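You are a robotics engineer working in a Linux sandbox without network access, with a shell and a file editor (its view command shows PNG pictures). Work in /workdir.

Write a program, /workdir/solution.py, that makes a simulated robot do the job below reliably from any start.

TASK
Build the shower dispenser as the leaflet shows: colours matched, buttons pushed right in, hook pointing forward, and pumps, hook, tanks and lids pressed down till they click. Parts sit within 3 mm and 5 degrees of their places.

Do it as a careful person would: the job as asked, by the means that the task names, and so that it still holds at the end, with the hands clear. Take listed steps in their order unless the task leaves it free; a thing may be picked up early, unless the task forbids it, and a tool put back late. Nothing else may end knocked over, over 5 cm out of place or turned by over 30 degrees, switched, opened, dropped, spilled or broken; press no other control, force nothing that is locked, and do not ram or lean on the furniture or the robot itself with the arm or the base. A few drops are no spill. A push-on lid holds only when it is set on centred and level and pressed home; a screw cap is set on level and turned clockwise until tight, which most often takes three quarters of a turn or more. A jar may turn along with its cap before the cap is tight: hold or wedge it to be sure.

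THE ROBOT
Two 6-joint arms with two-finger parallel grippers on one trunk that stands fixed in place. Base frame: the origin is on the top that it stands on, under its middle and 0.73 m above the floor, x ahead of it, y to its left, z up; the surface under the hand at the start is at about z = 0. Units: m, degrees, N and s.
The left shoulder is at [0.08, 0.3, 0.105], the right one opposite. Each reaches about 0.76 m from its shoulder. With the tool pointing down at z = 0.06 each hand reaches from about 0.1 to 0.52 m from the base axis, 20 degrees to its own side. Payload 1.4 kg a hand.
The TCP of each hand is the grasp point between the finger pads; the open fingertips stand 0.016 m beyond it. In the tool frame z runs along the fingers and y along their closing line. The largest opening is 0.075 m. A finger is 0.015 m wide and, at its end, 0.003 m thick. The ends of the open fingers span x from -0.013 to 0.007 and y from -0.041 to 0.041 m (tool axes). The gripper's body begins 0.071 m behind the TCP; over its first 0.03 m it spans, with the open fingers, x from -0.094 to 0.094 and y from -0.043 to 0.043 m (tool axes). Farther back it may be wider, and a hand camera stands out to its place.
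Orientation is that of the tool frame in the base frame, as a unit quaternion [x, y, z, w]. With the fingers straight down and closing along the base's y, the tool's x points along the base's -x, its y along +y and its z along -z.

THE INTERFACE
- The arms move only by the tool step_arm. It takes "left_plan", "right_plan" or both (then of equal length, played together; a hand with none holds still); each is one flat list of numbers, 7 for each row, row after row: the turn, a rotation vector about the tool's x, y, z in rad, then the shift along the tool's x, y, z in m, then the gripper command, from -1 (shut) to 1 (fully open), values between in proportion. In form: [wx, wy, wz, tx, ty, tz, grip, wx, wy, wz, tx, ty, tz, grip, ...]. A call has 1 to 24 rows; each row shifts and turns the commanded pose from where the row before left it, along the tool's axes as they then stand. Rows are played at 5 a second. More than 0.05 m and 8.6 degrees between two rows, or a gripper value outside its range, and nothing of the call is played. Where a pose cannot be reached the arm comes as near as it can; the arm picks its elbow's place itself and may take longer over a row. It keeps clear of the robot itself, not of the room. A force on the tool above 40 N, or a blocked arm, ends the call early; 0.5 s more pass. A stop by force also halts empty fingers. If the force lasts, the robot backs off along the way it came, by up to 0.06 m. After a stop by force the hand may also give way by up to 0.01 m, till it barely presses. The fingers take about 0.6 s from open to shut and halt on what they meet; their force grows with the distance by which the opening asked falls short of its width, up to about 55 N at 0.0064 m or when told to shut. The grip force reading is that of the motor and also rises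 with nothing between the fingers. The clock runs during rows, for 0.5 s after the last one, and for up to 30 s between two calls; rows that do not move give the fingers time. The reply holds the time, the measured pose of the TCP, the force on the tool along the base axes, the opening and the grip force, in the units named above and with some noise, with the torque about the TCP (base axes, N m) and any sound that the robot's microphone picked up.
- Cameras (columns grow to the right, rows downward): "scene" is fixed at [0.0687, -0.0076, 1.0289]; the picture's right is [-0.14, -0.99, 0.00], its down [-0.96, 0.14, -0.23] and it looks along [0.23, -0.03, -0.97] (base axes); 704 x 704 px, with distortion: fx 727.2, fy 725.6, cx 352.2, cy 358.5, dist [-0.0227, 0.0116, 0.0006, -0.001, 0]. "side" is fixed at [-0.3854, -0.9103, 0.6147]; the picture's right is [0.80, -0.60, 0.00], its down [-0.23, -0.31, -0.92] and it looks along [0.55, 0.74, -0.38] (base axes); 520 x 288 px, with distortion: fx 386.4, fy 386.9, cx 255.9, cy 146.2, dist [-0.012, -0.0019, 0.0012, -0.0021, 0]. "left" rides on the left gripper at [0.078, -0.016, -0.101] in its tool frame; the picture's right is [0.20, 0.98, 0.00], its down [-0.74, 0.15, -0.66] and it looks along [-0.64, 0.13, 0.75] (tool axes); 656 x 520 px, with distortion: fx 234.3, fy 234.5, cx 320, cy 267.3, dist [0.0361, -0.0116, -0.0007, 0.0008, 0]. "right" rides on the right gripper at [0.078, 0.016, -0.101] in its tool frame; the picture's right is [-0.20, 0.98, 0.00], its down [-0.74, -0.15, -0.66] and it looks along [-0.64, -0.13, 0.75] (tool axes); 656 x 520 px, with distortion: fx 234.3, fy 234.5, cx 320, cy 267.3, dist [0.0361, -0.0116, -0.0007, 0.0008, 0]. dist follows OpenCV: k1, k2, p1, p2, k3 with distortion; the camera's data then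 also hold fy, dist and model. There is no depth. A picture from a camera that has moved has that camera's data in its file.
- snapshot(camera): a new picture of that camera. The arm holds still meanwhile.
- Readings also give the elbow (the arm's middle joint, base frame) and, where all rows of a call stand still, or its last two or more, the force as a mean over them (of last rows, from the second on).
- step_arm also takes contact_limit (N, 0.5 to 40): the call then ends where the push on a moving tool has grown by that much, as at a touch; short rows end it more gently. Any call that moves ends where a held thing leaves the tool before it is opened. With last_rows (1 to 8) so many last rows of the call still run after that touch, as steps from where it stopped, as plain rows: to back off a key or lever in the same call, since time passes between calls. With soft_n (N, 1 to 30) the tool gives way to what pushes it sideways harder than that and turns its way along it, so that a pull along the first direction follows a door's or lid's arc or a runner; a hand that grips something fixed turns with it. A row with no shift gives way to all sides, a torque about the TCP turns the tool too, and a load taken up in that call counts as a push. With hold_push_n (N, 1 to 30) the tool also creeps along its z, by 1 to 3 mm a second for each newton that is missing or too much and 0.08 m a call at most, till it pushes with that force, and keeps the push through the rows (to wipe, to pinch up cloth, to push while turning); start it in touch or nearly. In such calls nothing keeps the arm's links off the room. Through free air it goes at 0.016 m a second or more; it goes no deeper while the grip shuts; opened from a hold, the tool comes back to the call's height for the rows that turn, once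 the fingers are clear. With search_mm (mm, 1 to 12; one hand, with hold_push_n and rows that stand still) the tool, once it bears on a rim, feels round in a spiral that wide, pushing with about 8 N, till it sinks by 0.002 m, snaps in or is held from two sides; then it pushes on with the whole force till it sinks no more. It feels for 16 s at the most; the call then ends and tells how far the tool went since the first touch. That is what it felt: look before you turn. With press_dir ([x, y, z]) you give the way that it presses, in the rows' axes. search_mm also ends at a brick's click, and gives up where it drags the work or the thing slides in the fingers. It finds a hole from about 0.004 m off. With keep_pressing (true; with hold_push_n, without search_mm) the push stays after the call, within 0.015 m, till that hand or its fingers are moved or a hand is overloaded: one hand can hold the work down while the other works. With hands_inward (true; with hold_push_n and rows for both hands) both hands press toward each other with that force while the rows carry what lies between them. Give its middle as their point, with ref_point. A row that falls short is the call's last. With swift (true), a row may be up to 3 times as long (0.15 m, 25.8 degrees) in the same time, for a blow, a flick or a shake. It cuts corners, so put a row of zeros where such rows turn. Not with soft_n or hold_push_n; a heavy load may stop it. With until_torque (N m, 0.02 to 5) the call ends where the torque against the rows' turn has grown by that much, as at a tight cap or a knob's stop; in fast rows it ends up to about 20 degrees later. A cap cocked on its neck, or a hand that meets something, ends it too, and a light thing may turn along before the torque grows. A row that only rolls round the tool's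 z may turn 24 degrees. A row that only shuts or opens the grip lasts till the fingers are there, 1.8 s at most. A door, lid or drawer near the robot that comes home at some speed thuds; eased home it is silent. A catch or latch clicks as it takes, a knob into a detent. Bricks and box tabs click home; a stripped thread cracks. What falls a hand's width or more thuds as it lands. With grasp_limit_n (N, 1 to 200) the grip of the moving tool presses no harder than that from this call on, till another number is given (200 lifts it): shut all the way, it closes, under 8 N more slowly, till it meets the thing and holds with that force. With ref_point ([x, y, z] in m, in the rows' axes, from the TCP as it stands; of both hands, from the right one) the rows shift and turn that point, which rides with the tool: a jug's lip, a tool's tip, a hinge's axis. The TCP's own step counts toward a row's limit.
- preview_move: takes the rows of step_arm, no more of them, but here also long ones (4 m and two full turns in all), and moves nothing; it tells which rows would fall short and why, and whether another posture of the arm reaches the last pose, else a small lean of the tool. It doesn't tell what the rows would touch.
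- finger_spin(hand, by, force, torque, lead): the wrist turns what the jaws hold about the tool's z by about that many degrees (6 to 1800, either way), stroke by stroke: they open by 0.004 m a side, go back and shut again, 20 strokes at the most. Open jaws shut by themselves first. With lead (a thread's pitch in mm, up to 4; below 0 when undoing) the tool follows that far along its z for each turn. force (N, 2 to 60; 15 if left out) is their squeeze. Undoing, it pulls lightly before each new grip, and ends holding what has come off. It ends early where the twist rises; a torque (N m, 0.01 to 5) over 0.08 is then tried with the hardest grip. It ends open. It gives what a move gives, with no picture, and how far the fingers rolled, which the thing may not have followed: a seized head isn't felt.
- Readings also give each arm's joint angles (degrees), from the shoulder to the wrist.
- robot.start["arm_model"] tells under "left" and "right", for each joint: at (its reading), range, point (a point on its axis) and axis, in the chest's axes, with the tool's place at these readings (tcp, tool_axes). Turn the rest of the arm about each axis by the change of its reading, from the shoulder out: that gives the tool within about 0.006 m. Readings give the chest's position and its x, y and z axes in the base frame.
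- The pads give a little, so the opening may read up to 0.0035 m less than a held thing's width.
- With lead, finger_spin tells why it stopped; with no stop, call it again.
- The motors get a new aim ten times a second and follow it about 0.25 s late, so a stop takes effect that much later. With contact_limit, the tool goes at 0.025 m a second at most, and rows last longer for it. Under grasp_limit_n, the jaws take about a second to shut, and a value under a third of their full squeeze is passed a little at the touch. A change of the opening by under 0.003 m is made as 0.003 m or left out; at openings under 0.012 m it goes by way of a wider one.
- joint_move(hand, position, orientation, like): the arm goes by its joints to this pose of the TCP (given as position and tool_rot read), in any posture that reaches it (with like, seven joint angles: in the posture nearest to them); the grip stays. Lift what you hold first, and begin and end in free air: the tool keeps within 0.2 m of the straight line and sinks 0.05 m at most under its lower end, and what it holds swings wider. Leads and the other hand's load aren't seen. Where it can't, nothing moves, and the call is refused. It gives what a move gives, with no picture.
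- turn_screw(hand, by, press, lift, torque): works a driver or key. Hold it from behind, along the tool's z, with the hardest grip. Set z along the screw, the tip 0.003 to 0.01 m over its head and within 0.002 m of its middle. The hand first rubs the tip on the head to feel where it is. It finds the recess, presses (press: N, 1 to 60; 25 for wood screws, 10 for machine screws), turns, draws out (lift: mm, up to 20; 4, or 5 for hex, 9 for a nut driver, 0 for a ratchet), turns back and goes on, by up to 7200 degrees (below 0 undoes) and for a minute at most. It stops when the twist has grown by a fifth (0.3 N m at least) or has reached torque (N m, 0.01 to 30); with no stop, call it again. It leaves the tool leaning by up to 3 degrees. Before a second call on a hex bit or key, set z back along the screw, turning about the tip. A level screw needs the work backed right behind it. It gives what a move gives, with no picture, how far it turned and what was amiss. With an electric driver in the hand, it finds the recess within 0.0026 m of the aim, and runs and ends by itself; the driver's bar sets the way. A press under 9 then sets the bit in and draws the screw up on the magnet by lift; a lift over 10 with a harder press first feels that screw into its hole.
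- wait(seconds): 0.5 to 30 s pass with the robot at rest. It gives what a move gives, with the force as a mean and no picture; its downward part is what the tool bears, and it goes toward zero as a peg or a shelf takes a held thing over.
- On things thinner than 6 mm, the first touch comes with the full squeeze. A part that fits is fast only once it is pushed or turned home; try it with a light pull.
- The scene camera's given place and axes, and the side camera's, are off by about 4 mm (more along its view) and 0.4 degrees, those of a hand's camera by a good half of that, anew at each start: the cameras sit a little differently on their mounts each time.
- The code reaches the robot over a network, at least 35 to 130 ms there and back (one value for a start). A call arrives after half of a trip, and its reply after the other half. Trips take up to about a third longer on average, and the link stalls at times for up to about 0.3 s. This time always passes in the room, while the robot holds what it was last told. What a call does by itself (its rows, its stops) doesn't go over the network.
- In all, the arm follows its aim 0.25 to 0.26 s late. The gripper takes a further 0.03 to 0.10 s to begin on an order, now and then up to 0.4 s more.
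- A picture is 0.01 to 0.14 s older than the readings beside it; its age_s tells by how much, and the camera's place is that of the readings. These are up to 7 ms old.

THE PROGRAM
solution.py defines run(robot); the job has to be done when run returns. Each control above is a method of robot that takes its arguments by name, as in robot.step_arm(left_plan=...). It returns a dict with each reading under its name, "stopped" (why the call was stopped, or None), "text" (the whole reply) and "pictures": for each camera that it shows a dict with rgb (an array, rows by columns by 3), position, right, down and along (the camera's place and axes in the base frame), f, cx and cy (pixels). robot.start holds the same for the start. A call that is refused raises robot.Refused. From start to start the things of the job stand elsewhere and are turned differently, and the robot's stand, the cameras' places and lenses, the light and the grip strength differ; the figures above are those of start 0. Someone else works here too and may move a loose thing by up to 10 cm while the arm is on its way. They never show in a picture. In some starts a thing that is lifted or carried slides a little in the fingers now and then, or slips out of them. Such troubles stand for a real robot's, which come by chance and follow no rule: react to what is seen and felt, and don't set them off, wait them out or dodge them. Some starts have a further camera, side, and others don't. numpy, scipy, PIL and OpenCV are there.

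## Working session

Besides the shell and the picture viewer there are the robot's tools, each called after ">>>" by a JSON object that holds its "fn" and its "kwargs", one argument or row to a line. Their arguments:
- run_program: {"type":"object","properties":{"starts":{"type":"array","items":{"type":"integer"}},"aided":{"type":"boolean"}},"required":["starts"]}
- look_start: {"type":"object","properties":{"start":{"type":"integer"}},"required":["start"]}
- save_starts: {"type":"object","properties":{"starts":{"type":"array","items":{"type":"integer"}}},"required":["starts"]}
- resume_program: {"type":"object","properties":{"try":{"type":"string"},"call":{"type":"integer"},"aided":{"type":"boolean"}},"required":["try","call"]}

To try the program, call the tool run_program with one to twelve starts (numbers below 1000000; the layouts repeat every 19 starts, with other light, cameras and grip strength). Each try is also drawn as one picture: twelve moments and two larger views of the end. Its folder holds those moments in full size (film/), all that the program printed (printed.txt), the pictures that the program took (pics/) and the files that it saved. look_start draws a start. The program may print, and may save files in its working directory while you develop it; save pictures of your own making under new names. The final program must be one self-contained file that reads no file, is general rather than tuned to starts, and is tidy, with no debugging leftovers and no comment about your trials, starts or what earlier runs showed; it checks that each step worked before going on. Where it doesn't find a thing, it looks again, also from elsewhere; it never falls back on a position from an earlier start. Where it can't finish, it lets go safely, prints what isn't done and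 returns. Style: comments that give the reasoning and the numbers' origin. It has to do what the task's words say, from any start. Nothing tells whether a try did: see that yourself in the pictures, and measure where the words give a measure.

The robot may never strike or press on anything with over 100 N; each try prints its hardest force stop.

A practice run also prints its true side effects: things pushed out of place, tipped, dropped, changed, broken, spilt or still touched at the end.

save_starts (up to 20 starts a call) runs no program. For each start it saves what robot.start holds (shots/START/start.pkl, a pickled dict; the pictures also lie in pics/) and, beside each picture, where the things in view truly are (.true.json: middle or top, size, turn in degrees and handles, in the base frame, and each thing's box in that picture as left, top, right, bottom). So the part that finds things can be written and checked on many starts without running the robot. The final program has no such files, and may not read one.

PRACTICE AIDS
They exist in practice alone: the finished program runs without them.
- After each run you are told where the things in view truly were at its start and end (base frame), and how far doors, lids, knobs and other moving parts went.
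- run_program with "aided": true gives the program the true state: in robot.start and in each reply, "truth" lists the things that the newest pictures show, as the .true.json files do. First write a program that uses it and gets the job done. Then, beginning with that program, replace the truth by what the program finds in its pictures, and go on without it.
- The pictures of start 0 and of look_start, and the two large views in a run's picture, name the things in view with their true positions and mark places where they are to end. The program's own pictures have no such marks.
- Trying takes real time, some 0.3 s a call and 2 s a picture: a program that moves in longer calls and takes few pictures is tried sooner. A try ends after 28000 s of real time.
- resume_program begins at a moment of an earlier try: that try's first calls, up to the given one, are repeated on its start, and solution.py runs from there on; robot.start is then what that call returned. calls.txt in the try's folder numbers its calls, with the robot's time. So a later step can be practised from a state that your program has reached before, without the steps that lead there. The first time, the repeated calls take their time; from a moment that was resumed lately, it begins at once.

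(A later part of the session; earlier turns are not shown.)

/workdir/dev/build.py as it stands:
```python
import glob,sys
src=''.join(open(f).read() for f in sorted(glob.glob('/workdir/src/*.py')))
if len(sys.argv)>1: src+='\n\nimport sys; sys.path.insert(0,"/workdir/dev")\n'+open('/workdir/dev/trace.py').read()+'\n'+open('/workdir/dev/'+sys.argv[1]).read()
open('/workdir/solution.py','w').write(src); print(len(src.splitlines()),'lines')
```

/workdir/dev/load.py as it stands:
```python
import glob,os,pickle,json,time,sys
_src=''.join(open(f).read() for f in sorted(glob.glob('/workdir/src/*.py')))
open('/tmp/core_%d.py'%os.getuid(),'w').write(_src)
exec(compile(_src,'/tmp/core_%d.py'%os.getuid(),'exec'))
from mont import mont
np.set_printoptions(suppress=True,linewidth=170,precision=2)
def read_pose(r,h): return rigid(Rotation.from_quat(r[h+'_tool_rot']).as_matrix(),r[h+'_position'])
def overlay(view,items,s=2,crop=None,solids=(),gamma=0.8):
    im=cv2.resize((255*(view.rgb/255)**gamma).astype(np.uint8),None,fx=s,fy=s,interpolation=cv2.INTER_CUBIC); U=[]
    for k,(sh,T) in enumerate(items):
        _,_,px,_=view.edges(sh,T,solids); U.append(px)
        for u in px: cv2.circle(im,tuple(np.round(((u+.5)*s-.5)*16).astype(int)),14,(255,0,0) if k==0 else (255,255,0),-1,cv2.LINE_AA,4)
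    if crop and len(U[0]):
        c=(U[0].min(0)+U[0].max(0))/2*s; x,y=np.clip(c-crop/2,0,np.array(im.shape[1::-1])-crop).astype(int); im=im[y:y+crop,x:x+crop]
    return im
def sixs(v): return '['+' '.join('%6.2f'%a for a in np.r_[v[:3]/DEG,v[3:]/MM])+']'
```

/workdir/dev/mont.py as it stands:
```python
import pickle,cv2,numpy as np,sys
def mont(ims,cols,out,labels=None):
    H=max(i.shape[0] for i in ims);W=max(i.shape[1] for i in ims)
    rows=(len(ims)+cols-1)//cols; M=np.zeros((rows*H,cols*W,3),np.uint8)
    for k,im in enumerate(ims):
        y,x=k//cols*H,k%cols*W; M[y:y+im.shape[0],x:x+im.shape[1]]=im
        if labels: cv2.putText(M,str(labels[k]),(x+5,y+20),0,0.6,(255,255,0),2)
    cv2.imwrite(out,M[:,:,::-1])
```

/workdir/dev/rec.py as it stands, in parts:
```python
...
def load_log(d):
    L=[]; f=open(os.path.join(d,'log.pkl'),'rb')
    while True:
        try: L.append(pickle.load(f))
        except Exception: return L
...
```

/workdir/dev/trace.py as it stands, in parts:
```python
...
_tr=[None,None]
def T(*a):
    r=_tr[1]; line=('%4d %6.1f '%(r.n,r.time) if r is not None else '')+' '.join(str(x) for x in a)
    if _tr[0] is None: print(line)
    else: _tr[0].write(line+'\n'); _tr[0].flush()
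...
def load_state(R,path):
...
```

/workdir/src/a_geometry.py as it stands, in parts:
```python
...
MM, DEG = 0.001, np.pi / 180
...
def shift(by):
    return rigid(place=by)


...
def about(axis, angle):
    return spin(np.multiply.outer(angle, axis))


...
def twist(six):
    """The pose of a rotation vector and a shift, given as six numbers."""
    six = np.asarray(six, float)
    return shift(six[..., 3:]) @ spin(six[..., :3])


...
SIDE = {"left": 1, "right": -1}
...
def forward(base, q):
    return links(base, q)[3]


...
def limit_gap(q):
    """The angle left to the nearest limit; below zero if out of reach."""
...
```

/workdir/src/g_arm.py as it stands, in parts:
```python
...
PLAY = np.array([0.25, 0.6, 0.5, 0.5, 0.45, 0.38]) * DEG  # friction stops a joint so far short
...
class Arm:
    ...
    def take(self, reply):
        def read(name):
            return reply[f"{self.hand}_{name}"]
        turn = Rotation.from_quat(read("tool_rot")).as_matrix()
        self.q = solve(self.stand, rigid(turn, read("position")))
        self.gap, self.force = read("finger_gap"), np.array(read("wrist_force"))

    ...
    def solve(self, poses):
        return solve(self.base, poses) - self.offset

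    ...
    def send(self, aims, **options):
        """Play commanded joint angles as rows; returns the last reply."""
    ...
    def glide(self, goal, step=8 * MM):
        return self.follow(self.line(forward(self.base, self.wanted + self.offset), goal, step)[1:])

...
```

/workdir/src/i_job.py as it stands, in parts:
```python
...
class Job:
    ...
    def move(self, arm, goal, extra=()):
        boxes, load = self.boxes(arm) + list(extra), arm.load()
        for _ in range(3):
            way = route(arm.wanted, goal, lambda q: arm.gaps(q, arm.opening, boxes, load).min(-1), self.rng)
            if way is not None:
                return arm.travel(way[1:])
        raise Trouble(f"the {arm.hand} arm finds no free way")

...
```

View /workdir/v/a.png

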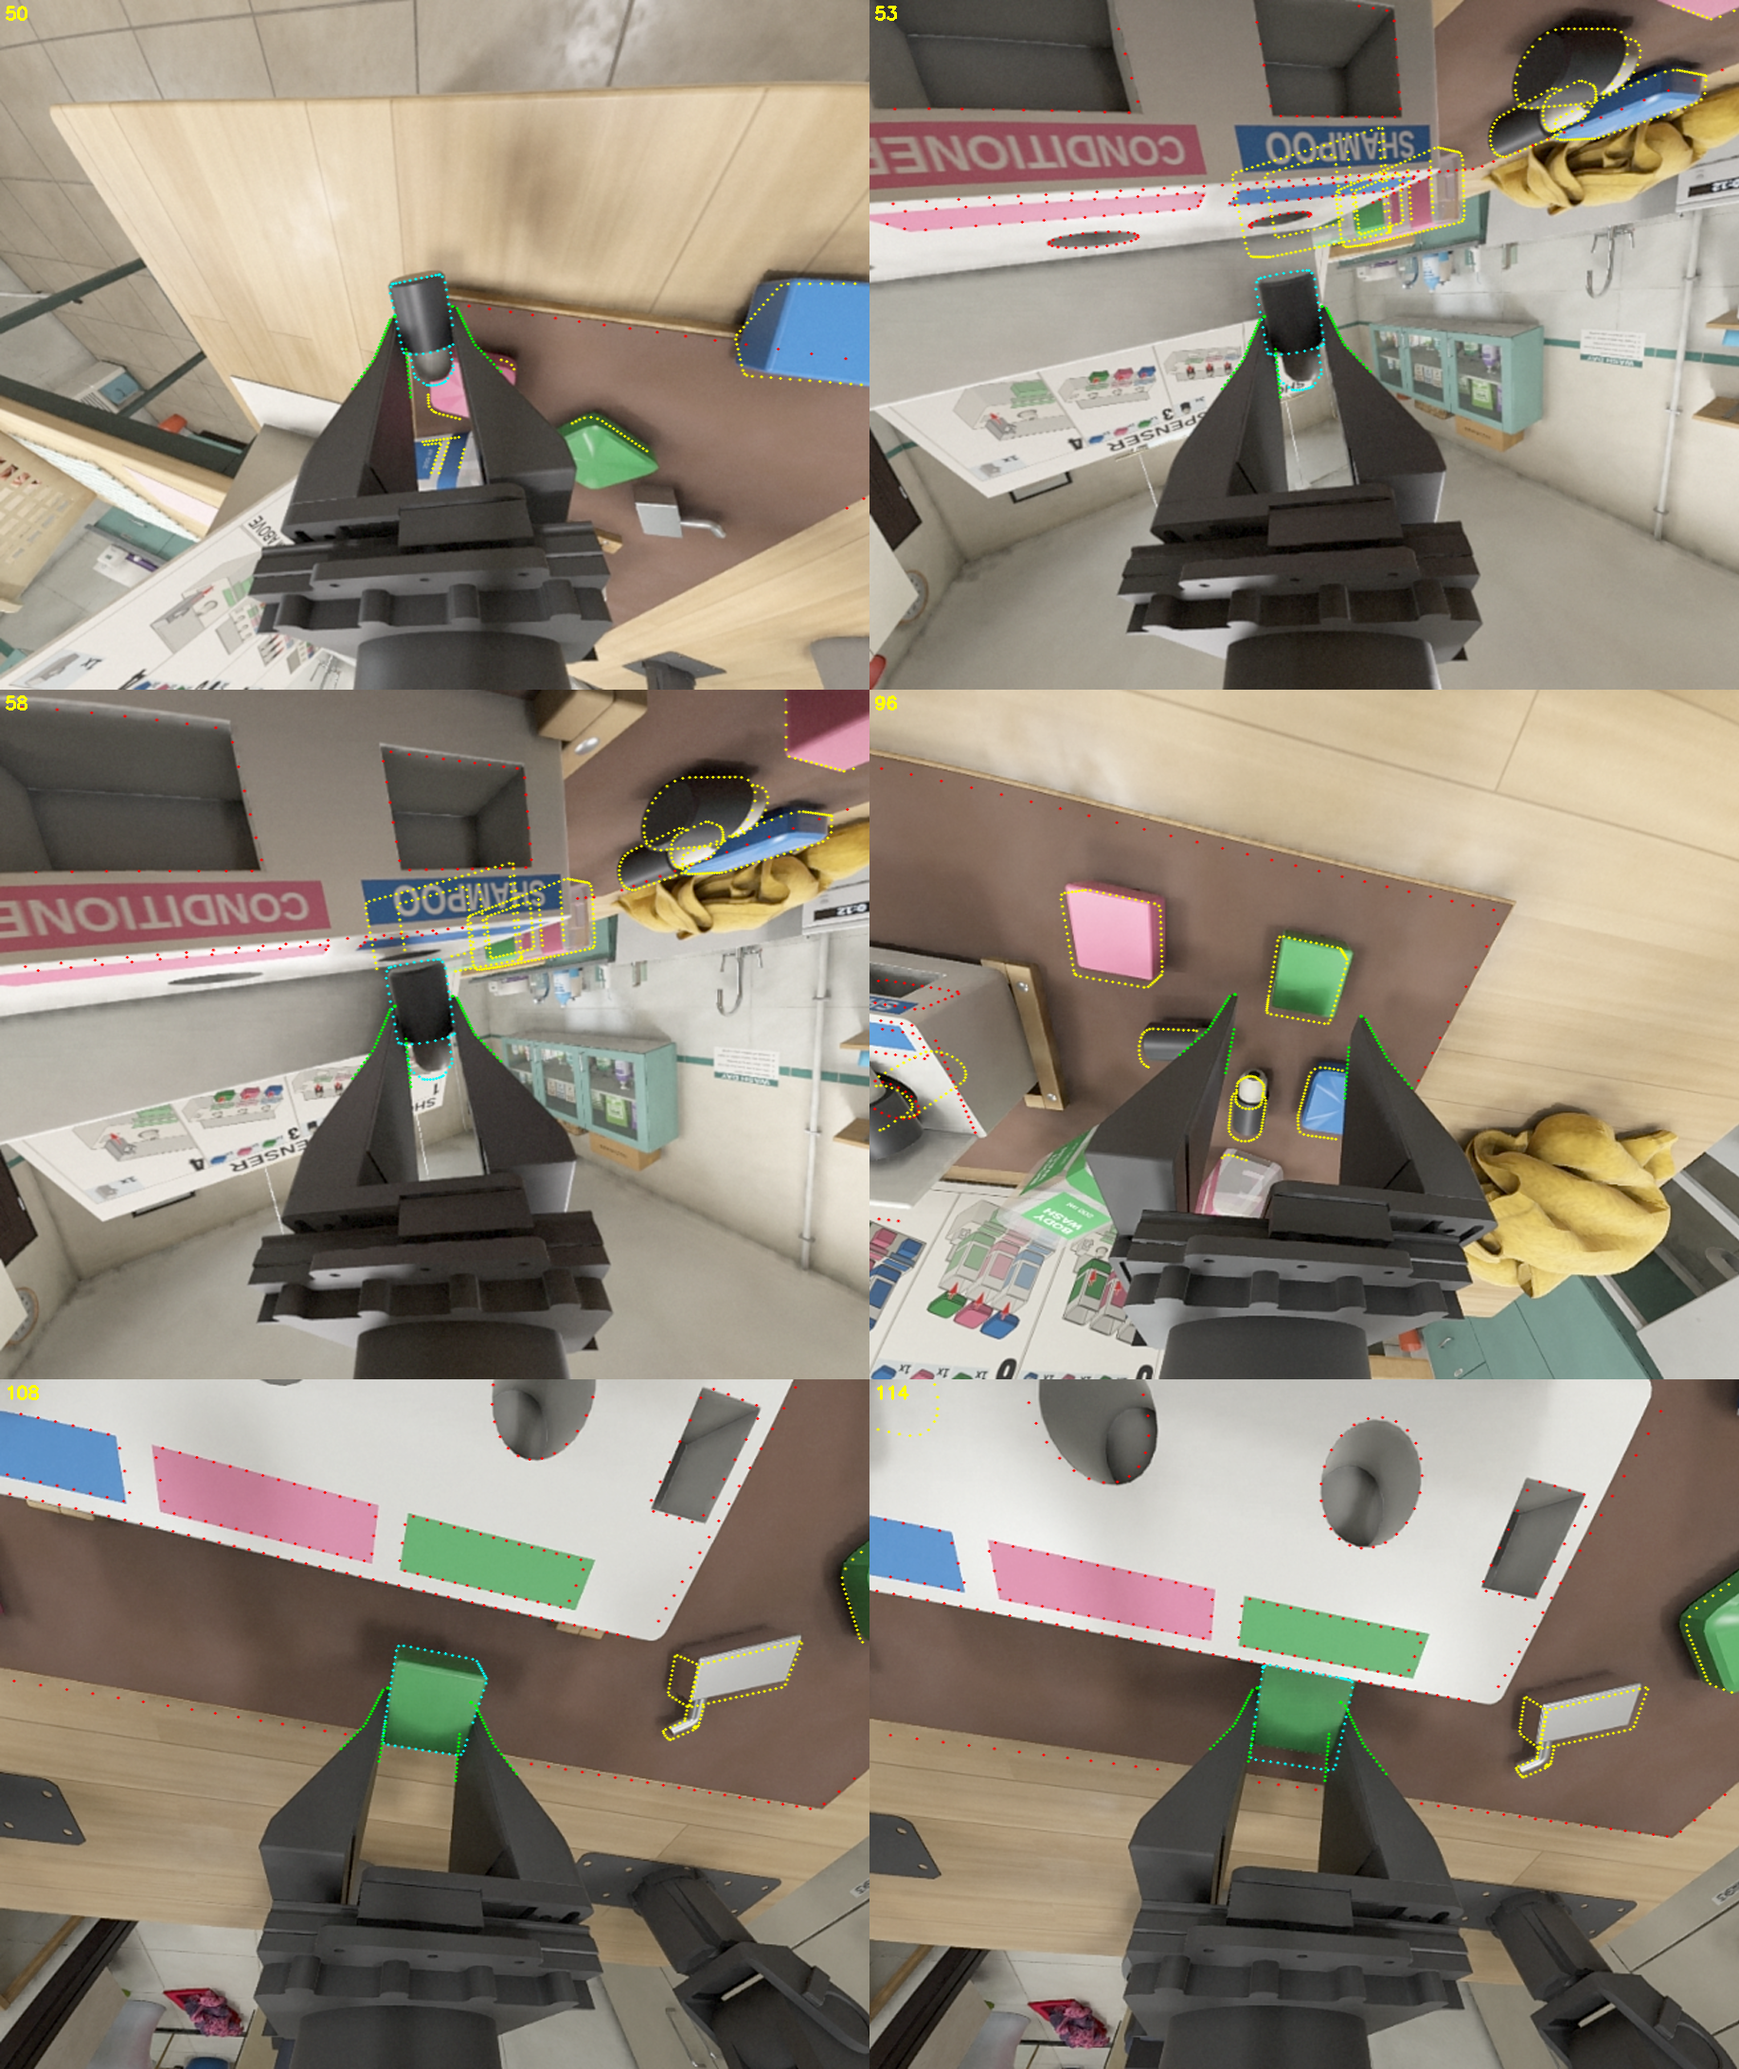

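```bash
cd /workdir/dev; cat > t24.py <<'E'
from load import *
import rec
L=rec.load_log(sys.argv[1]); st={h:np.array([0.06,0.3*SIDE[h],0.105]) for h in SIDE}
cmd={h:read_pose(L[0][2],h) for h in SIDE}
for n,(name,k,r) in enumerate(L):
    for h in SIDE:
        if h+'_plan' in k:
            rows=np.array(k[h+'_plan']).reshape(-1,7); P=[cmd[h]]
            for row in rows: P.append(P[-1]@twist(row[:6]))
            cmd[h]=P[-1]; A=solve(st[h],np.array(P)); q=solve(st[h],read_pose(r,h))
            if str(n) in sys.argv[2:]: print(n,h,len(rows),'lastmove',(A[-1]-A[-5])/DEG,'lag',(A[-1]-q)/DEG,r[h+'_joint angles'])
E
python3 t24.py ../runs/009_start21 42 43 44 45 54 55 56 57 59 60 61 62 64 65 66 67 97 98 99 100
```

```text
42 right 7 lastmove [-0.    2.18  2.5  -4.48 -0.   -0.  ] lag [ 0.06  0.42  0.49 -0.65  0.31 -0.61] [-0.9, 5.2, 0.0, 117.4, 39.7, 89.6, -104.6]
43 right 8 lastmove [ 0.    2.09  3.49 -4.55  0.    0.  ] lag [ 0.25  0.83  0.22 -0.57  0.51 -0.08] [-1.2, 4.7, 0.0, 117.4, 39.7, 89.2, -105.4]
44 right 8 lastmove [ 0.    2.3   3.36 -4.51  0.    0.  ] lag [ 0.14  0.71  0.14 -0.39  0.59 -0.24] [-0.9, 5.2, 0.0, 117.4, 39.4, 89.4, -104.6]
45 right 8 lastmove [-0.    2.24  3.32 -4.42 -0.   -0.  ] lag [ 0.29  0.63  0.21 -0.55  0.59 -0.06] [-1.2, 5.1, 0.0, 117.2, 39.8, 89.5, -104.9]
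54 right 8 lastmove [ 0.    1.22  2.79 -4.18 -0.    0.  ] lag [-0.26  0.61  0.43 -0.82 -0.7   0.58] [63.7, 13.0, 0.0, 114.8, -2.2, 118.7, 14.5]
55 right 8 lastmove [ 0.    2.43  2.9  -4.32 -0.   -0.  ] lag [-0.07  0.44  0.86 -1.36 -0.22  0.4 ] [63.5, 13.1, 0.0, 114.5, -1.9, 117.9, 14.7]
56 right 8 lastmove [ 0.    2.34  3.12 -4.59 -0.   -0.  ] lag [-0.13  0.63  0.26 -0.73 -0.22  0.38] [63.7, 12.7, 0.0, 115.7, -3.2, 118.4, 14.5]
57 right 8 lastmove [ 0.    2.44  2.82 -4.27  0.    0.  ] lag [-0.17  0.42  0.64 -0.8  -0.29  0.32] [63.8, 13.2, 0.0, 114.6, -2.5, 118.5, 14.6]
59 right 8 lastmove [-0.    2.37  2.98 -4.32 -0.   -0.  ] lag [-0.37  0.93  0.59 -1.23 -0.57  0.28] [64.0, 12.3, 0.0, 115.9, -3.9, 119.0, 13.8]
60 right 8 lastmove [ 0.    2.62  2.95 -4.54  0.    0.  ] lag [-0.39  0.36  0.73 -0.67 -0.35  0.29] [63.9, 13.3, 0.0, 115.7, -4.9, 118.5, 13.8]
61 right 8 lastmove [ 0.    2.34  3.02 -4.25 -0.    0.  ] lag [-0.34  0.01  0.89 -0.81 -0.58  0.31] [63.7, 13.1, 0.0, 115.7, -4.1, 118.9, 13.8]
62 right 8 lastmove [ 0.    2.17  3.1  -4.33  0.    0.  ] lag [-0.14  0.31  0.63 -0.6  -0.36  0.46] [63.7, 12.5, 0.0, 116.1, -4.4, 118.5, 13.7]
64 right 8 lastmove [ 0.    2.29  2.99 -4.21  0.    0.  ] lag [-0.21  0.49  0.4  -0.5  -0.38  0.14] [63.8, 12.7, 0.0, 115.6, -4.0, 118.6, 13.7]
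65 right 8 lastmove [-0.    2.38  2.88 -4.16 -0.   -0.  ] lag [-0.32  0.23  1.07 -1.43 -0.41  0.23] [63.8, 13.1, 0.0, 114.7, -2.8, 118.6, 13.4]
66 right 8 lastmove [-0.    2.25  3.21 -4.63 -0.   -0.  ] lag [-0.21  0.66  0.7  -1.27 -0.41  0.17] [63.6, 12.4, 0.0, 115.7, -4.0, 118.5, 13.5]
67 right 8 lastmove [ 0.    2.46  3.03 -4.55 -0.    0.  ] lag [-0.19  0.25  0.82 -1.17 -0.39  0.22] [63.7, 13.3, 0.0, 115.2, -3.8, 118.6, 13.4]
97 left 7 lastmove [-0.    2.12  2.56 -3.48  0.   -0.  ] lag [ 0.15  0.7   0.49 -0.72  0.32 -0.23] [3.0, 3.9, 0.0, 118.1, 70.3, 88.4, 4.3]
98 left 8 lastmove [-0.    2.17  3.55 -4.59  0.   -0.  ] lag [-0.25  0.51  0.37 -0.56  0.44 -0.51] [2.2, 4.1, 0.0, 118.2, 69.9, 88.7, 4.0]
99 left 8 lastmove [-0.    2.08  3.49 -4.51  0.   -0.  ] lag [ 0.06  0.36  0.35 -0.39  0.31 -0.11] [2.8, 4.1, 0.0, 118.2, 70.0, 88.4, 4.6]
100 left 8 lastmove [ 0.    2.    3.48 -4.43  0.    0.  ] lag [ 0.02  0.76  0.32 -0.58  0.51 -0.25] [2.6, 3.7, 0.0, 118.1, 70.3, 88.8, 4.1]
```

```bash
cd /workdir; cat > dev/x3.py <<'E'
def run(robot):
    R=Rec(robot,38); _tr[:]=[open('trace.txt','w'),R]; job=load_state(R,'/workdir/runs/009_start21/st/state_38.pkl')
    out=[]
    try:
        arm=job.arms[1]; B=job.bench.body
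        for pi,tool in enumerate([B@shift([0.0,-0.05,0.10])@about(Z,0.7)@about(Y,np.pi-45*DEG)@about(Z,np.pi), B@shift([-0.08,0.0,0.07])@about(Z,0.3)@about(Y,np.pi-10*DEG)]):
            q=arm.solve(tool)
            if limit_gap(q)<0.05: tool=tool@about(Z,np.pi); q=arm.solve(tool)
            T('pose',q/DEG); job.move(arm,q)
            away=arm.solve(shift((0.015*Z,-0.015*X)[pi])@tool)-q; w=np.where(away>0,1,-1); away=w*np.maximum(abs(away),1.0*DEG)+w*PLAY; lead=-w*PLAY
            up=[q+away]*3
            sty={'A':up+list(np.linspace(q+away,q+lead,4)[1:])+[q+lead]*2,'B':up+[q+lead]*3,'C':up+list(np.linspace(q+away,q+lead,11)[1:])+[q+lead]*2,
                 'D':up+list(np.linspace(q+away,q+2*lead,4)[1:])+[q]*2,'D2':up+[q+2*lead]*2+[q]*2,
                 'E1':up+[q+a*(-1)**(k+1)*w*PLAY for k,a in enumerate([4,4,3.6,3.2,2.9,2.6,2.3,2,1.8,1.6,1.4,1.2,1,0])],
                 'E2':up+[q+a*(-1)**(k+1)*w*PLAY for k,a in enumerate([2.2,1.9,1.7,1.5,1.35,1.2,1.05,0.9,0.7,0]) for _ in range(2)]}
            for name,seq in sty.items():
                Q=[];P=[]
                for k in range(7): arm.send(seq); Q.append(arm.q-q); P.append(arm.tool()[:3,3]-tool[:3,3])
                T(name,'mean',np.mean(Q,0)/DEG,'sd',np.std(Q,0)/DEG,'xyz',np.mean(P,0)/MM,np.std(P,0)/MM)
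            if pi==0:
                c=arm.q+np.mean([0])
                for n in (1,2):
                  for a in (1.0,1.3,1.6,1.9,2.2,2.5,3):
                    for sg in (1,1,-1):
                        q0=arm.q.copy(); arm.send([q0]*2+[q0+sg*a*PLAY]*n+[q0]*2); T('pulse',n,a*sg,(arm.q-q0)/DEG)
                for k in range(4):
                    P=forward(arm.stand,q+(k%2)*0.05); r=R.joint_move(hand=arm.hand,position=P[:3,3].tolist(),orientation=Rotation.from_matrix(P[:3,:3]).as_quat().tolist()); arm.take(r); arm.aim=q+(k%2)*0.05; T('jm',(arm.q-arm.aim)/DEG)
            arm.wanted=q
        for lean,roll in ((0,0),(35,0),(35,90)):
            tool=B@shift([-0.09,-0.06,0.012+0.022])@about(Z,0.7)@about(Y,np.pi-lean*DEG)@about(Z,roll*DEG)
            arm.opening=0; job.move(arm,arm.solve(shift(0.04*Z)@tool)); arm.glide(tool)
            for d in ((0,0,-8),(0,0,-12),(0,0,-16),(0,0,-20),(4,0,-20),(-4,0,-20),(0,4,-20),(0,-4,-20),(0,0,-24),(0,0,-12)):
                arm.send([arm.solve(shift(np.array(d)*MM)@tool)]*4); T('press',d,(arm.tool()[:3,3]-tool[:3,3])/MM,'lag',(arm.aim-arm.q)/DEG,arm.force,R.last[arm.hand+'_torque'])
                out.append((arm.q,arm.aim,arm.force,R.last[arm.hand+'_torque']))
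            arm.glide(shift(0.04*Z)@tool)
    except Exception: T(traceback.format_exc()); print('failed')
    pickle.dump(out,open('press.pkl','wb'))
E
python3 dev/build.py x3.py
```

```text
1682 lines
```

>>> {"fn": "resume_program", "kwargs": {
  "try": "009_start21",
  "call": 38
}}

```text
start 21: the program ran to its end; ended at 562 s after 186 calls; force stops 0; side effects: none; picture: runs/010_start21/film.png
truly, at the start (base frame, m): blue push button middle [0.274, -0.345, 0.019], turned 6.0 degrees; pink push button middle [0.234, 0.187, 0.023], turned -90.0 degrees; green push button middle [0.237, 0.285, 0.023], turned -90.0 degrees; pump unit middle [0.293, 0.221, 0.024], turned -171.0 degrees; blue shampoo tank middle [0.432, -0.167, 0.039], turned -2.0 degrees; blue tank lid middle [0.322, 0.33, 0.021], turned -90.0 degrees; pump unit middle [0.333, 0.265, 0.024], turned -88.0 degrees; pink conditioner tank middle [0.448, 0.263, 0.039], turned -11.0 degrees; pink tank lid middle [0.412, -0.275, 0.021], turned -90.0 degrees; pump unit middle [0.426, -0.351, 0.017], turned -142.0 degrees; green body wash tank middle [0.412, 0.158, 0.039], turned -44.0 degrees; green tank lid middle [0.325, -0.235, 0.021], turned 149.0 degrees; flannel hook middle [0.254, -0.186, 0.02], turned -158.0 degrees; small yellow t-shirt middle [0.407, 0.529, 0.028], its own corners (two of the hem, then the upper outer ends) [[0.344, 0.547, 0.002], [0.373, 0.46, 0.002], [0.403, 0.433, 0.001], [0.363, 0.611, 0.001]], the middle of its top edge [0.507, 0.508, 0.002], 20% lying open; brown work board middle [0.322, 0.025, 0.01], turned -90.0 degrees; dispenser body middle [0.318, 0.012, 0.057], turned -90.0 degrees
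truly, at the end (base frame, m): blue push button middle [0.274, -0.363, 0.011], turned 3.0 degrees; pink push button middle [0.237, 0.187, 0.023], turned -90.0 degrees; green push button middle [0.24, 0.285, 0.023], turned -90.0 degrees; pump unit middle [0.298, 0.222, 0.024], turned 9.0 degrees; blue shampoo tank middle [0.434, -0.167, 0.039], turned -2.0 degrees; blue tank lid middle [0.323, 0.33, 0.021], turned -90.0 degrees; pump unit middle [0.333, 0.265, 0.024], turned -88.0 degrees; pink conditioner tank middle [0.45, 0.263, 0.039], turned -11.0 degrees; pink tank lid middle [0.413, -0.275, 0.021], turned -90.0 degrees; pump unit middle [0.425, -0.361, 0.012], turned -161.0 degrees; green body wash tank middle [0.414, 0.158, 0.039], turned -79.0 degrees; green tank lid middle [0.326, -0.235, 0.021], turned 149.0 degrees; flannel hook middle [0.257, -0.186, 0.02], turned -159.0 degrees; dispenser body middle [0.318, 0.013, 0.057], turned -90.0 degrees; brown work board middle [0.322, 0.025, 0.01], turned -90.0 degrees; dispenser leaflet middle [0.592, 0.025, 0.133], turned -90.0 degrees
truly, parts that move: teal gift box inner wall turns from 90 (shut) to 0 (open) degrees: -0 at the start, -0 to -0 on the way, -0 at the end
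```

```bash
cd /workdir; ls runs; cut -c13- runs/010*/trace.txt
```

```text
002_start0
003_start0
004_start0
005_start1
005_start14
005_start6
006_start1
006_start14
006_start6
007_start19
007_start21
008_start21
009_start21
010_start21
pose [ 46.7   -6.47 125.33  16.81   4.25   0.76]
A mean [-0.14 -0.7  -0.58 -0.85  0.41 -0.36] sd [0.14 0.14 0.15 0.25 0.24 0.11] xyz [ 6.31  1.58 10.41] [0.34 0.79 0.62]
B mean [-0.28 -0.63 -0.71 -0.74  0.4  -0.38] sd [0.24 0.23 0.31 0.32 0.37 0.14] xyz [ 7.08  1.09 10.6 ] [0.71 1.18 0.8 ]
C mean [ 0.19 -0.62 -0.64 -0.87  0.47 -0.08] sd [0.22 0.04 0.1  0.17 0.21 0.17] xyz [ 4.96  3.42 10.36] [0.72 0.82 0.41]
D mean [ 0.34 -0.51 -0.9  -0.6   0.97  0.1 ] sd [0.18 0.09 0.22 0.29 0.17 0.11] xyz [ 5.34  3.36 10.82] [1.31 0.68 1.3 ]
D2 mean [ 0.25 -0.45 -0.76 -0.93  1.03  0.1 ] sd [0.26 0.25 0.28 0.47 0.39 0.2 ] xyz [ 6.26  3.18 10.39] [0.98 1.11 0.61]
E1 mean [ 0.4  -0.3  -0.1  -0.29  0.04  0.11] sd [0.16 0.35 0.35 0.55 0.23 0.11] xyz [-0.02  2.09  3.25] [2.26 2.09 4.75]
E2 mean [ 0.53 -0.59 -0.48 -0.64  0.51  0.07] sd [0.15 0.2  0.15 0.25 0.22 0.1 ] xyz [2.35 3.89 8.48] [1.1 0.9 0.5]
pulse 1 1.0 [ 0.56 -0.12  0.13 -0.11  0.58  0.03]
pulse 1 1.0 [ 0.24 -0.01 -0.11  0.21  0.37  0.09]
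pulse 1 -1.0 [ 0.28 -0.03 -0.17  0.21  0.06 -0.14]
pulse 1 1.3 [ 0.6  -0.03  0.03  0.17  0.58 -0.03]
pulse 1 1.3 [ 0.31  0.06 -0.13  0.18  0.08  0.  ]
pulse 1 -1.3 [ 0.13 -0.11 -0.14 -0.04 -0.12 -0.12]
pulse 1 1.6 [0.15 0.11 0.03 0.31 0.14 0.05]
pulse 1 1.6 [-0.04  0.13 -0.06  0.04 -0.11 -0.1 ]
pulse 1 -1.6 [-0.07 -0.07  0.02 -0.42 -0.15 -0.14]
pulse 1 1.9 [ 0.16  0.04  0.2   0.22  0.11 -0.04]
pulse 1 1.9 [ 0.2   0.1  -0.12  0.51  0.27  0.05]
pulse 1 -1.9 [ 0.1  -0.53  0.   -0.24  0.19  0.09]
pulse 1 2.2 [ 0.4   0.77  0.03 -0.05  0.54  0.1 ]
pulse 1 2.2 [ 0.55  0.98 -0.16  0.33  0.61  0.3 ]
pulse 1 -2.2 [ 0.35 -0.09 -0.42 -0.36 -0.01 -0.14]
pulse 1 2.5 [0.42 0.35 0.29 0.22 0.26 0.26]
pulse 1 2.5 [0.68 0.35 0.54 0.11 0.58 0.29]
pulse 1 -2.5 [ 0.42 -0.62 -0.18 -0.22  0.04  0.  ]
pulse 1 3 [0.64 0.77 0.29 0.31 0.55 0.47]
pulse 1 3 [0.53 0.55 0.46 0.22 0.37 0.32]
pulse 1 -3 [ 0.4  -0.58 -0.31 -0.42  0.07 -0.01]
pulse 2 1.0 [ 0.7  -0.08  0.16 -0.11  0.43  0.25]
pulse 2 1.0 [0.41 0.03 0.24 0.17 0.19 0.32]
pulse 2 -1.0 [ 0.29 -0.07  0.11 -0.14 -0.18 -0.21]
pulse 2 1.3 [ 0.51  0.12 -0.02  0.41  0.36  0.37]
pulse 2 1.3 [0.37 0.01 0.28 0.06 0.21 0.26]
pulse 2 -1.3 [ 0.41 -0.16 -0.08 -0.29  0.17 -0.09]
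pulse 2 1.6 [0.77 0.16 0.36 0.27 0.38 0.27]
pulse 2 1.6 [0.45 0.23 0.13 0.36 0.31 0.29]
pulse 2 -1.6 [ 0.46 -0.37 -0.41  0.16  0.11 -0.09]
pulse 2 1.9 [ 0.59  0.15  0.4  -0.05  0.53  0.39]
pulse 2 1.9 [0.34 0.23 0.37 0.1  0.5  0.23]
pulse 2 -1.9 [ 0.29 -0.14 -0.53 -0.24  0.1  -0.08]
pulse 2 2.2 [0.39 0.89 0.21 0.42 0.38 0.16]
pulse 2 2.2 [0.22 0.26 0.17 0.07 0.41 0.19]
pulse 2 -2.2 [ 0.21 -0.12 -0.33 -0.57 -0.21 -0.28]
pulse 2 2.5 [ 0.37  0.34  0.27  0.18  0.33 -0.03]
pulse 2 2.5 [ 0.48  0.18 -0.06  0.12  0.81  0.16]
pulse 2 -2.5 [ 0.25 -0.19 -0.67 -0.22 -0.04 -0.05]
pulse 2 3 [0.95 0.67 0.35 0.19 1.19 0.42]
pulse 2 3 [0.79 0.17 0.06 0.03 1.26 0.22]
pulse 2 -3 [ 0.57 -0.87 -0.73 -0.27  0.04  0.08]
jm [ 0.19  0.76 -0.14  0.74  0.5   0.45]
jm [-0.75 -1.48 -1.27 -1.45 -0.63 -0.68]
jm [0.4  0.73 1.09 0.75 0.61 0.59]
jm [-0.35 -1.41 -1.43 -1.08  0.2  -0.29]
pose [58.3  20.93 91.04 60.96  6.04 36.81]
A mean [ 0.04 -0.11  0.1  -0.16  0.12  0.22] sd [0.1  0.11 0.22 0.13 0.13 0.18] xyz [-0.79  0.89  0.22] [0.4  0.76 0.93]
B mean [-0.04 -0.28  0.23 -0.29 -0.08 -0.02] sd [0.11 0.21 0.29 0.15 0.11 0.14] xyz [-0.75  0.75  0.68] [0.7  1.09 0.98]
C mean [ 0.12 -0.06 -0.03 -0.02  0.01  0.23] sd [0.09 0.21 0.38 0.34 0.11 0.15] xyz [-1.46  1.29  0.52] [0.58 0.62 1.  ]
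D mean [ 0.03  0.4  -0.65  0.63 -0.31  0.11] sd [0.09 0.22 0.27 0.17 0.1  0.12] xyz [-1.78  1.4   0.45] [0.66 0.73 0.5 ]
D2 mean [-0.11  0.34 -0.84  0.83 -0.59 -0.36] sd [0.03 0.19 0.22 0.13 0.1  0.1 ] xyz [-1.52  1.13  1.71] [0.33 0.56 0.81]
E1 mean [-0.3   0.36 -0.63  0.6  -0.42 -0.4 ] sd [0.09 0.17 0.18 0.14 0.04 0.08] xyz [-0.08  0.21  0.67] [0.79 0.47 0.91]
E2 mean [-0.38  0.39 -0.95  0.95 -0.45 -0.44] sd [0.11 0.09 0.26 0.26 0.06 0.07] xyz [ 0.3  -0.02  1.91] [0.62 0.39 0.95]
  glide [ 0.38 -2.39  4.61] F [-0.7  0.1  2.1]
press (0, 0, -8) [ 0.96 -1.11  0.43] lag [ 0.41  0.57  1.21 -1.88  0.08  0.49] [ 0.1 -0.4  1.6] [-0.1, -0.01, -0.08]
press (0, 0, -12) [ 1.24 -0.32 -2.96] lag [ 0.39  0.62  1.33 -1.88  0.12  0.47] [0.5 0.4 0.8] [-0.03, -0.02, -0.01]
press (0, 0, -16) [ 1.64  0.28 -3.55] lag [ 0.37  0.98  1.7  -2.36  0.09  0.45] [-1.6 -0.1  6.7] [0.09, -0.4, 0.03]
press (0, 0, -20) [ 1.33  0.88 -4.05] lag [ 0.35  1.18  2.27 -3.17  0.25  0.43] [-0.8 -0.2  6.8] [0.1, -0.33, 0.01]
press (4, 0, -20) [ 2.24  0.48 -4.05] lag [-0.01  1.61  1.65 -2.98  0.25 -0.03] [-2.2 -0.2  7.8] [0.17, -0.54, -0.02]
press (-4, 0, -20) [ 0.12  1.58 -4.92] lag [ 0.62  1.14  2.22 -2.56  0.21  0.84] [1.4 2.4 7.2] [0.04, -0.26, 0.05]
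press (0, 4, -20) [ 0.42  1.28 -4.74] lag [ 0.53  1.91  1.09 -2.61  0.19  0.72] [-3.9 -4.3  6.4] [0.31, -0.48, 0.0]
press (0, -4, -20) [ 1.33  0.78 -5.12] lag [-0.02  0.85  2.56 -2.71  0.27  0.06] [0.5 2.7 8.4] [0.06, -0.37, 0.0]
press (0, 0, -24) [ 0.22  1.48 -5.22] lag [ 0.14  1.84  2.12 -3.26  0.27  0.33] [-0.8 -0.9  8.8] [0.18, -0.41, 0.01]
press (0, 0, -12) [ 0.63  1.08 -4.72] lag [ 0.23  0.91  0.61 -0.82  0.27  0.42] [-3.1 -2.6  4.1] [0.15, -0.19, 0.0]
  glide [2.98 0.67 2.  ] F [ 2.7  4.5 -1.2]
  glide [-0.02 -1.87  1.17] F [-1.   0.2  2.2]
press (0, 0, -8) [ 1.27  0.11 -1.6 ] lag [ 0.37  0.43  1.42 -2.07  0.72  0.33] [-0.4 -0.1  1.8] [-0.05, 0.1, -0.02]
press (0, 0, -12) [ 2.06  0.89 -4.68] lag [ 0.42  0.61  1.33 -1.76  0.71  0.31] [-0.7 -0.3  2. ] [-0.12, 0.08, -0.04]
press (0, 0, -16) [ 2.25  1.88 -5.26] lag [ 0.36  1.1   1.66 -2.23  0.71  0.23] [-1.1 -0.9  6. ] [-0.1, 0.07, 0.0]
press (0, 0, -20) [ 2.35  1.88 -5.55] lag [ 0.34  1.67  2.1  -3.15  0.64  0.23] [-2.7 -1.8  9.7] [-0.12, 0.14, -0.02]
press (4, 0, -20) [ 3.14  1.95 -5.55] lag [-0.01  2.06  1.79 -3.27  0.95  0.17] [-5.2 -1.9 12.1] [-0.15, 0.02, -0.1]
press (-4, 0, -20) [ 1.01  2.87 -5.34] lag [ 0.49  1.58  1.93 -2.22  0.47  0.98] [-0.3 -2.   9.3] [-0.1, 0.17, 0.11]
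press (0, 4, -20) [ 2.12  2.87 -5.64] lag [ 0.42  2.6   1.   -2.45  0.45  0.74] [-4.2 -6.8  9.7] [0.14, 0.0, -0.01]
press (0, -4, -20) [ 2.94  2.36 -5.54] lag [-0.19  0.99  2.5  -2.49  0.19 -0.08] [-2.2  0.4  8. ] [-0.18, -0.01, -0.1]
press (0, 0, -24) [ 2.94  2.66 -5.84] lag [ 0.24  2.28  2.34 -3.56  0.43  0.29] [-4.5 -5.1 12.4] [-0.09, 0.1, -0.05]
press (0, 0, -12) [ 2.84  2.17 -4.94] lag [ 0.33  0.78  0.76 -0.55  0.54  0.33] [-2.6 -2.5  2.3] [0.08, -0.17, -0.07]
  glide [ 2.19 -0.18  3.65] F [-0.5  0.5 -3.7]
  glide [ 0.06 -2.07  1.51] F [ 0.5 -0.3  1.8]
press (0, 0, -8) [ 0.52 -0.78 -1.35] lag [ 0.78  0.87  1.5  -2.87  0.78  0.46] [ 0.3 -0.7  2.4] [-0.08, 0.05, -0.05]
press (0, 0, -12) [ 0.1  -0.5  -5.54] lag [ 0.67  0.91  1.44 -2.84  0.74  0.47] [ 0.5 -0.3  1.6] [-0.05, 0.05, 0.0]
press (0, 0, -16) [ 1.37  0.58 -7.5 ] lag [ 0.68  1.16  1.51 -2.65  0.66  0.49] [ 1.  -1.2  2.7] [-0.1, 0.11, 0.04]
press (0, 0, -20) [ 1.75  1.76 -8.08] lag [ 0.59  1.65  1.96 -3.35  0.66  0.36] [-0.6 -5.9  8.5] [-0.09, 0.12, 0.09]
press (4, 0, -20) [ 3.06  0.65 -8.38] lag [ 0.2   2.28  1.44 -3.5   0.44  0.04] [-6.4 -6.1 10.4] [-0.1, 0.02, -0.14]
press (-4, 0, -20) [ 1.54  1.65 -8.13] lag [ 1.19  1.24  2.03 -2.64  0.68  0.71] [ 1.7 -3.1  8.4] [-0.11, 0.13, 0.04]
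press (0, 4, -20) [ 1.54  1.85 -8.33] lag [ 0.95  2.67  0.96 -3.03  0.55  0.51] [-3.  -9.6  9.5] [0.01, 0.02, 0.03]
press (0, -4, -20) [ 3.25  0.62 -8.14] lag [ 0.32  1.04  2.03 -2.38  0.42 -0.24] [-1.2  2.   5.1] [-0.17, 0.01, -0.1]
press (0, 0, -24) [ 1.83  1.52 -8.62] lag [ 0.65  2.72  1.77 -3.63  0.7   0.23] [-3.4 -6.9 13.5] [-0.19, 0.01, -0.09]
press (0, 0, -12) [ 1.65  1.24 -7.04] lag [ 0.73  0.62  0.4  -0.32  0.83  0.31] [ 0.9 -0.1 -1.6] [0.12, -0.05, 0.02]
  glide [ 1.99 -0.11  3.11] F [ 0.5 -0.1 -3.4]
```

```bash
cd /workdir && wc -l src/*.py dev/*.py && ls runs
```

```text
   145 src/a_geometry.py
   192 src/b_shapes.py
   246 src/c_vision.py
    98 src/d_space.py
   102 src/e_kit.py
   209 src/f_bench.py
   188 src/g_arm.py
   160 src/h_plan.py
   236 src/i_job.py
     4 dev/build.py
    15 dev/cam0.py
    27 dev/det.py
   101 dev/fit0.py
   104 dev/kin0.py
    16 dev/load.py
    21 dev/looks.py
     8 dev/mont.py
    43 dev/rec.py
     8 dev/replay.py
    45 dev/rob1.py
    12 dev/t1.py
    10 dev/t10.py
    14 dev/t11.py
     7 dev/t12.py
     8 dev/t13.py
    28 dev/t14.py
    22 dev/t15.py
    50 dev/t16.py
    20 dev/t17.py
    13 dev/t18.py
    15 dev/t19.py
    35 dev/t2.py
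    16 dev/t20.py
    28 dev/t21.py
     7 dev/t22.py
    28 dev/t23.py
    11 dev/t24.py
    16 dev/t3.py
    15 dev/t4.py
    48 dev/t5.py
    49 dev/t5b.py
    24 dev/t6.py
    13 dev/t7.py
    16 dev/t8.py
    51 dev/t9.py
    65 dev/trace.py
     7 dev/x1.py
    34 dev/x2.py
    37 dev/x3.py
  2667 total
002_start0
003_start0
004_start0
005_start1
005_start14
005_start6
006_start1
006_start14
006_start6
007_start19
007_start21
008_start21
009_start21
010_start21
```

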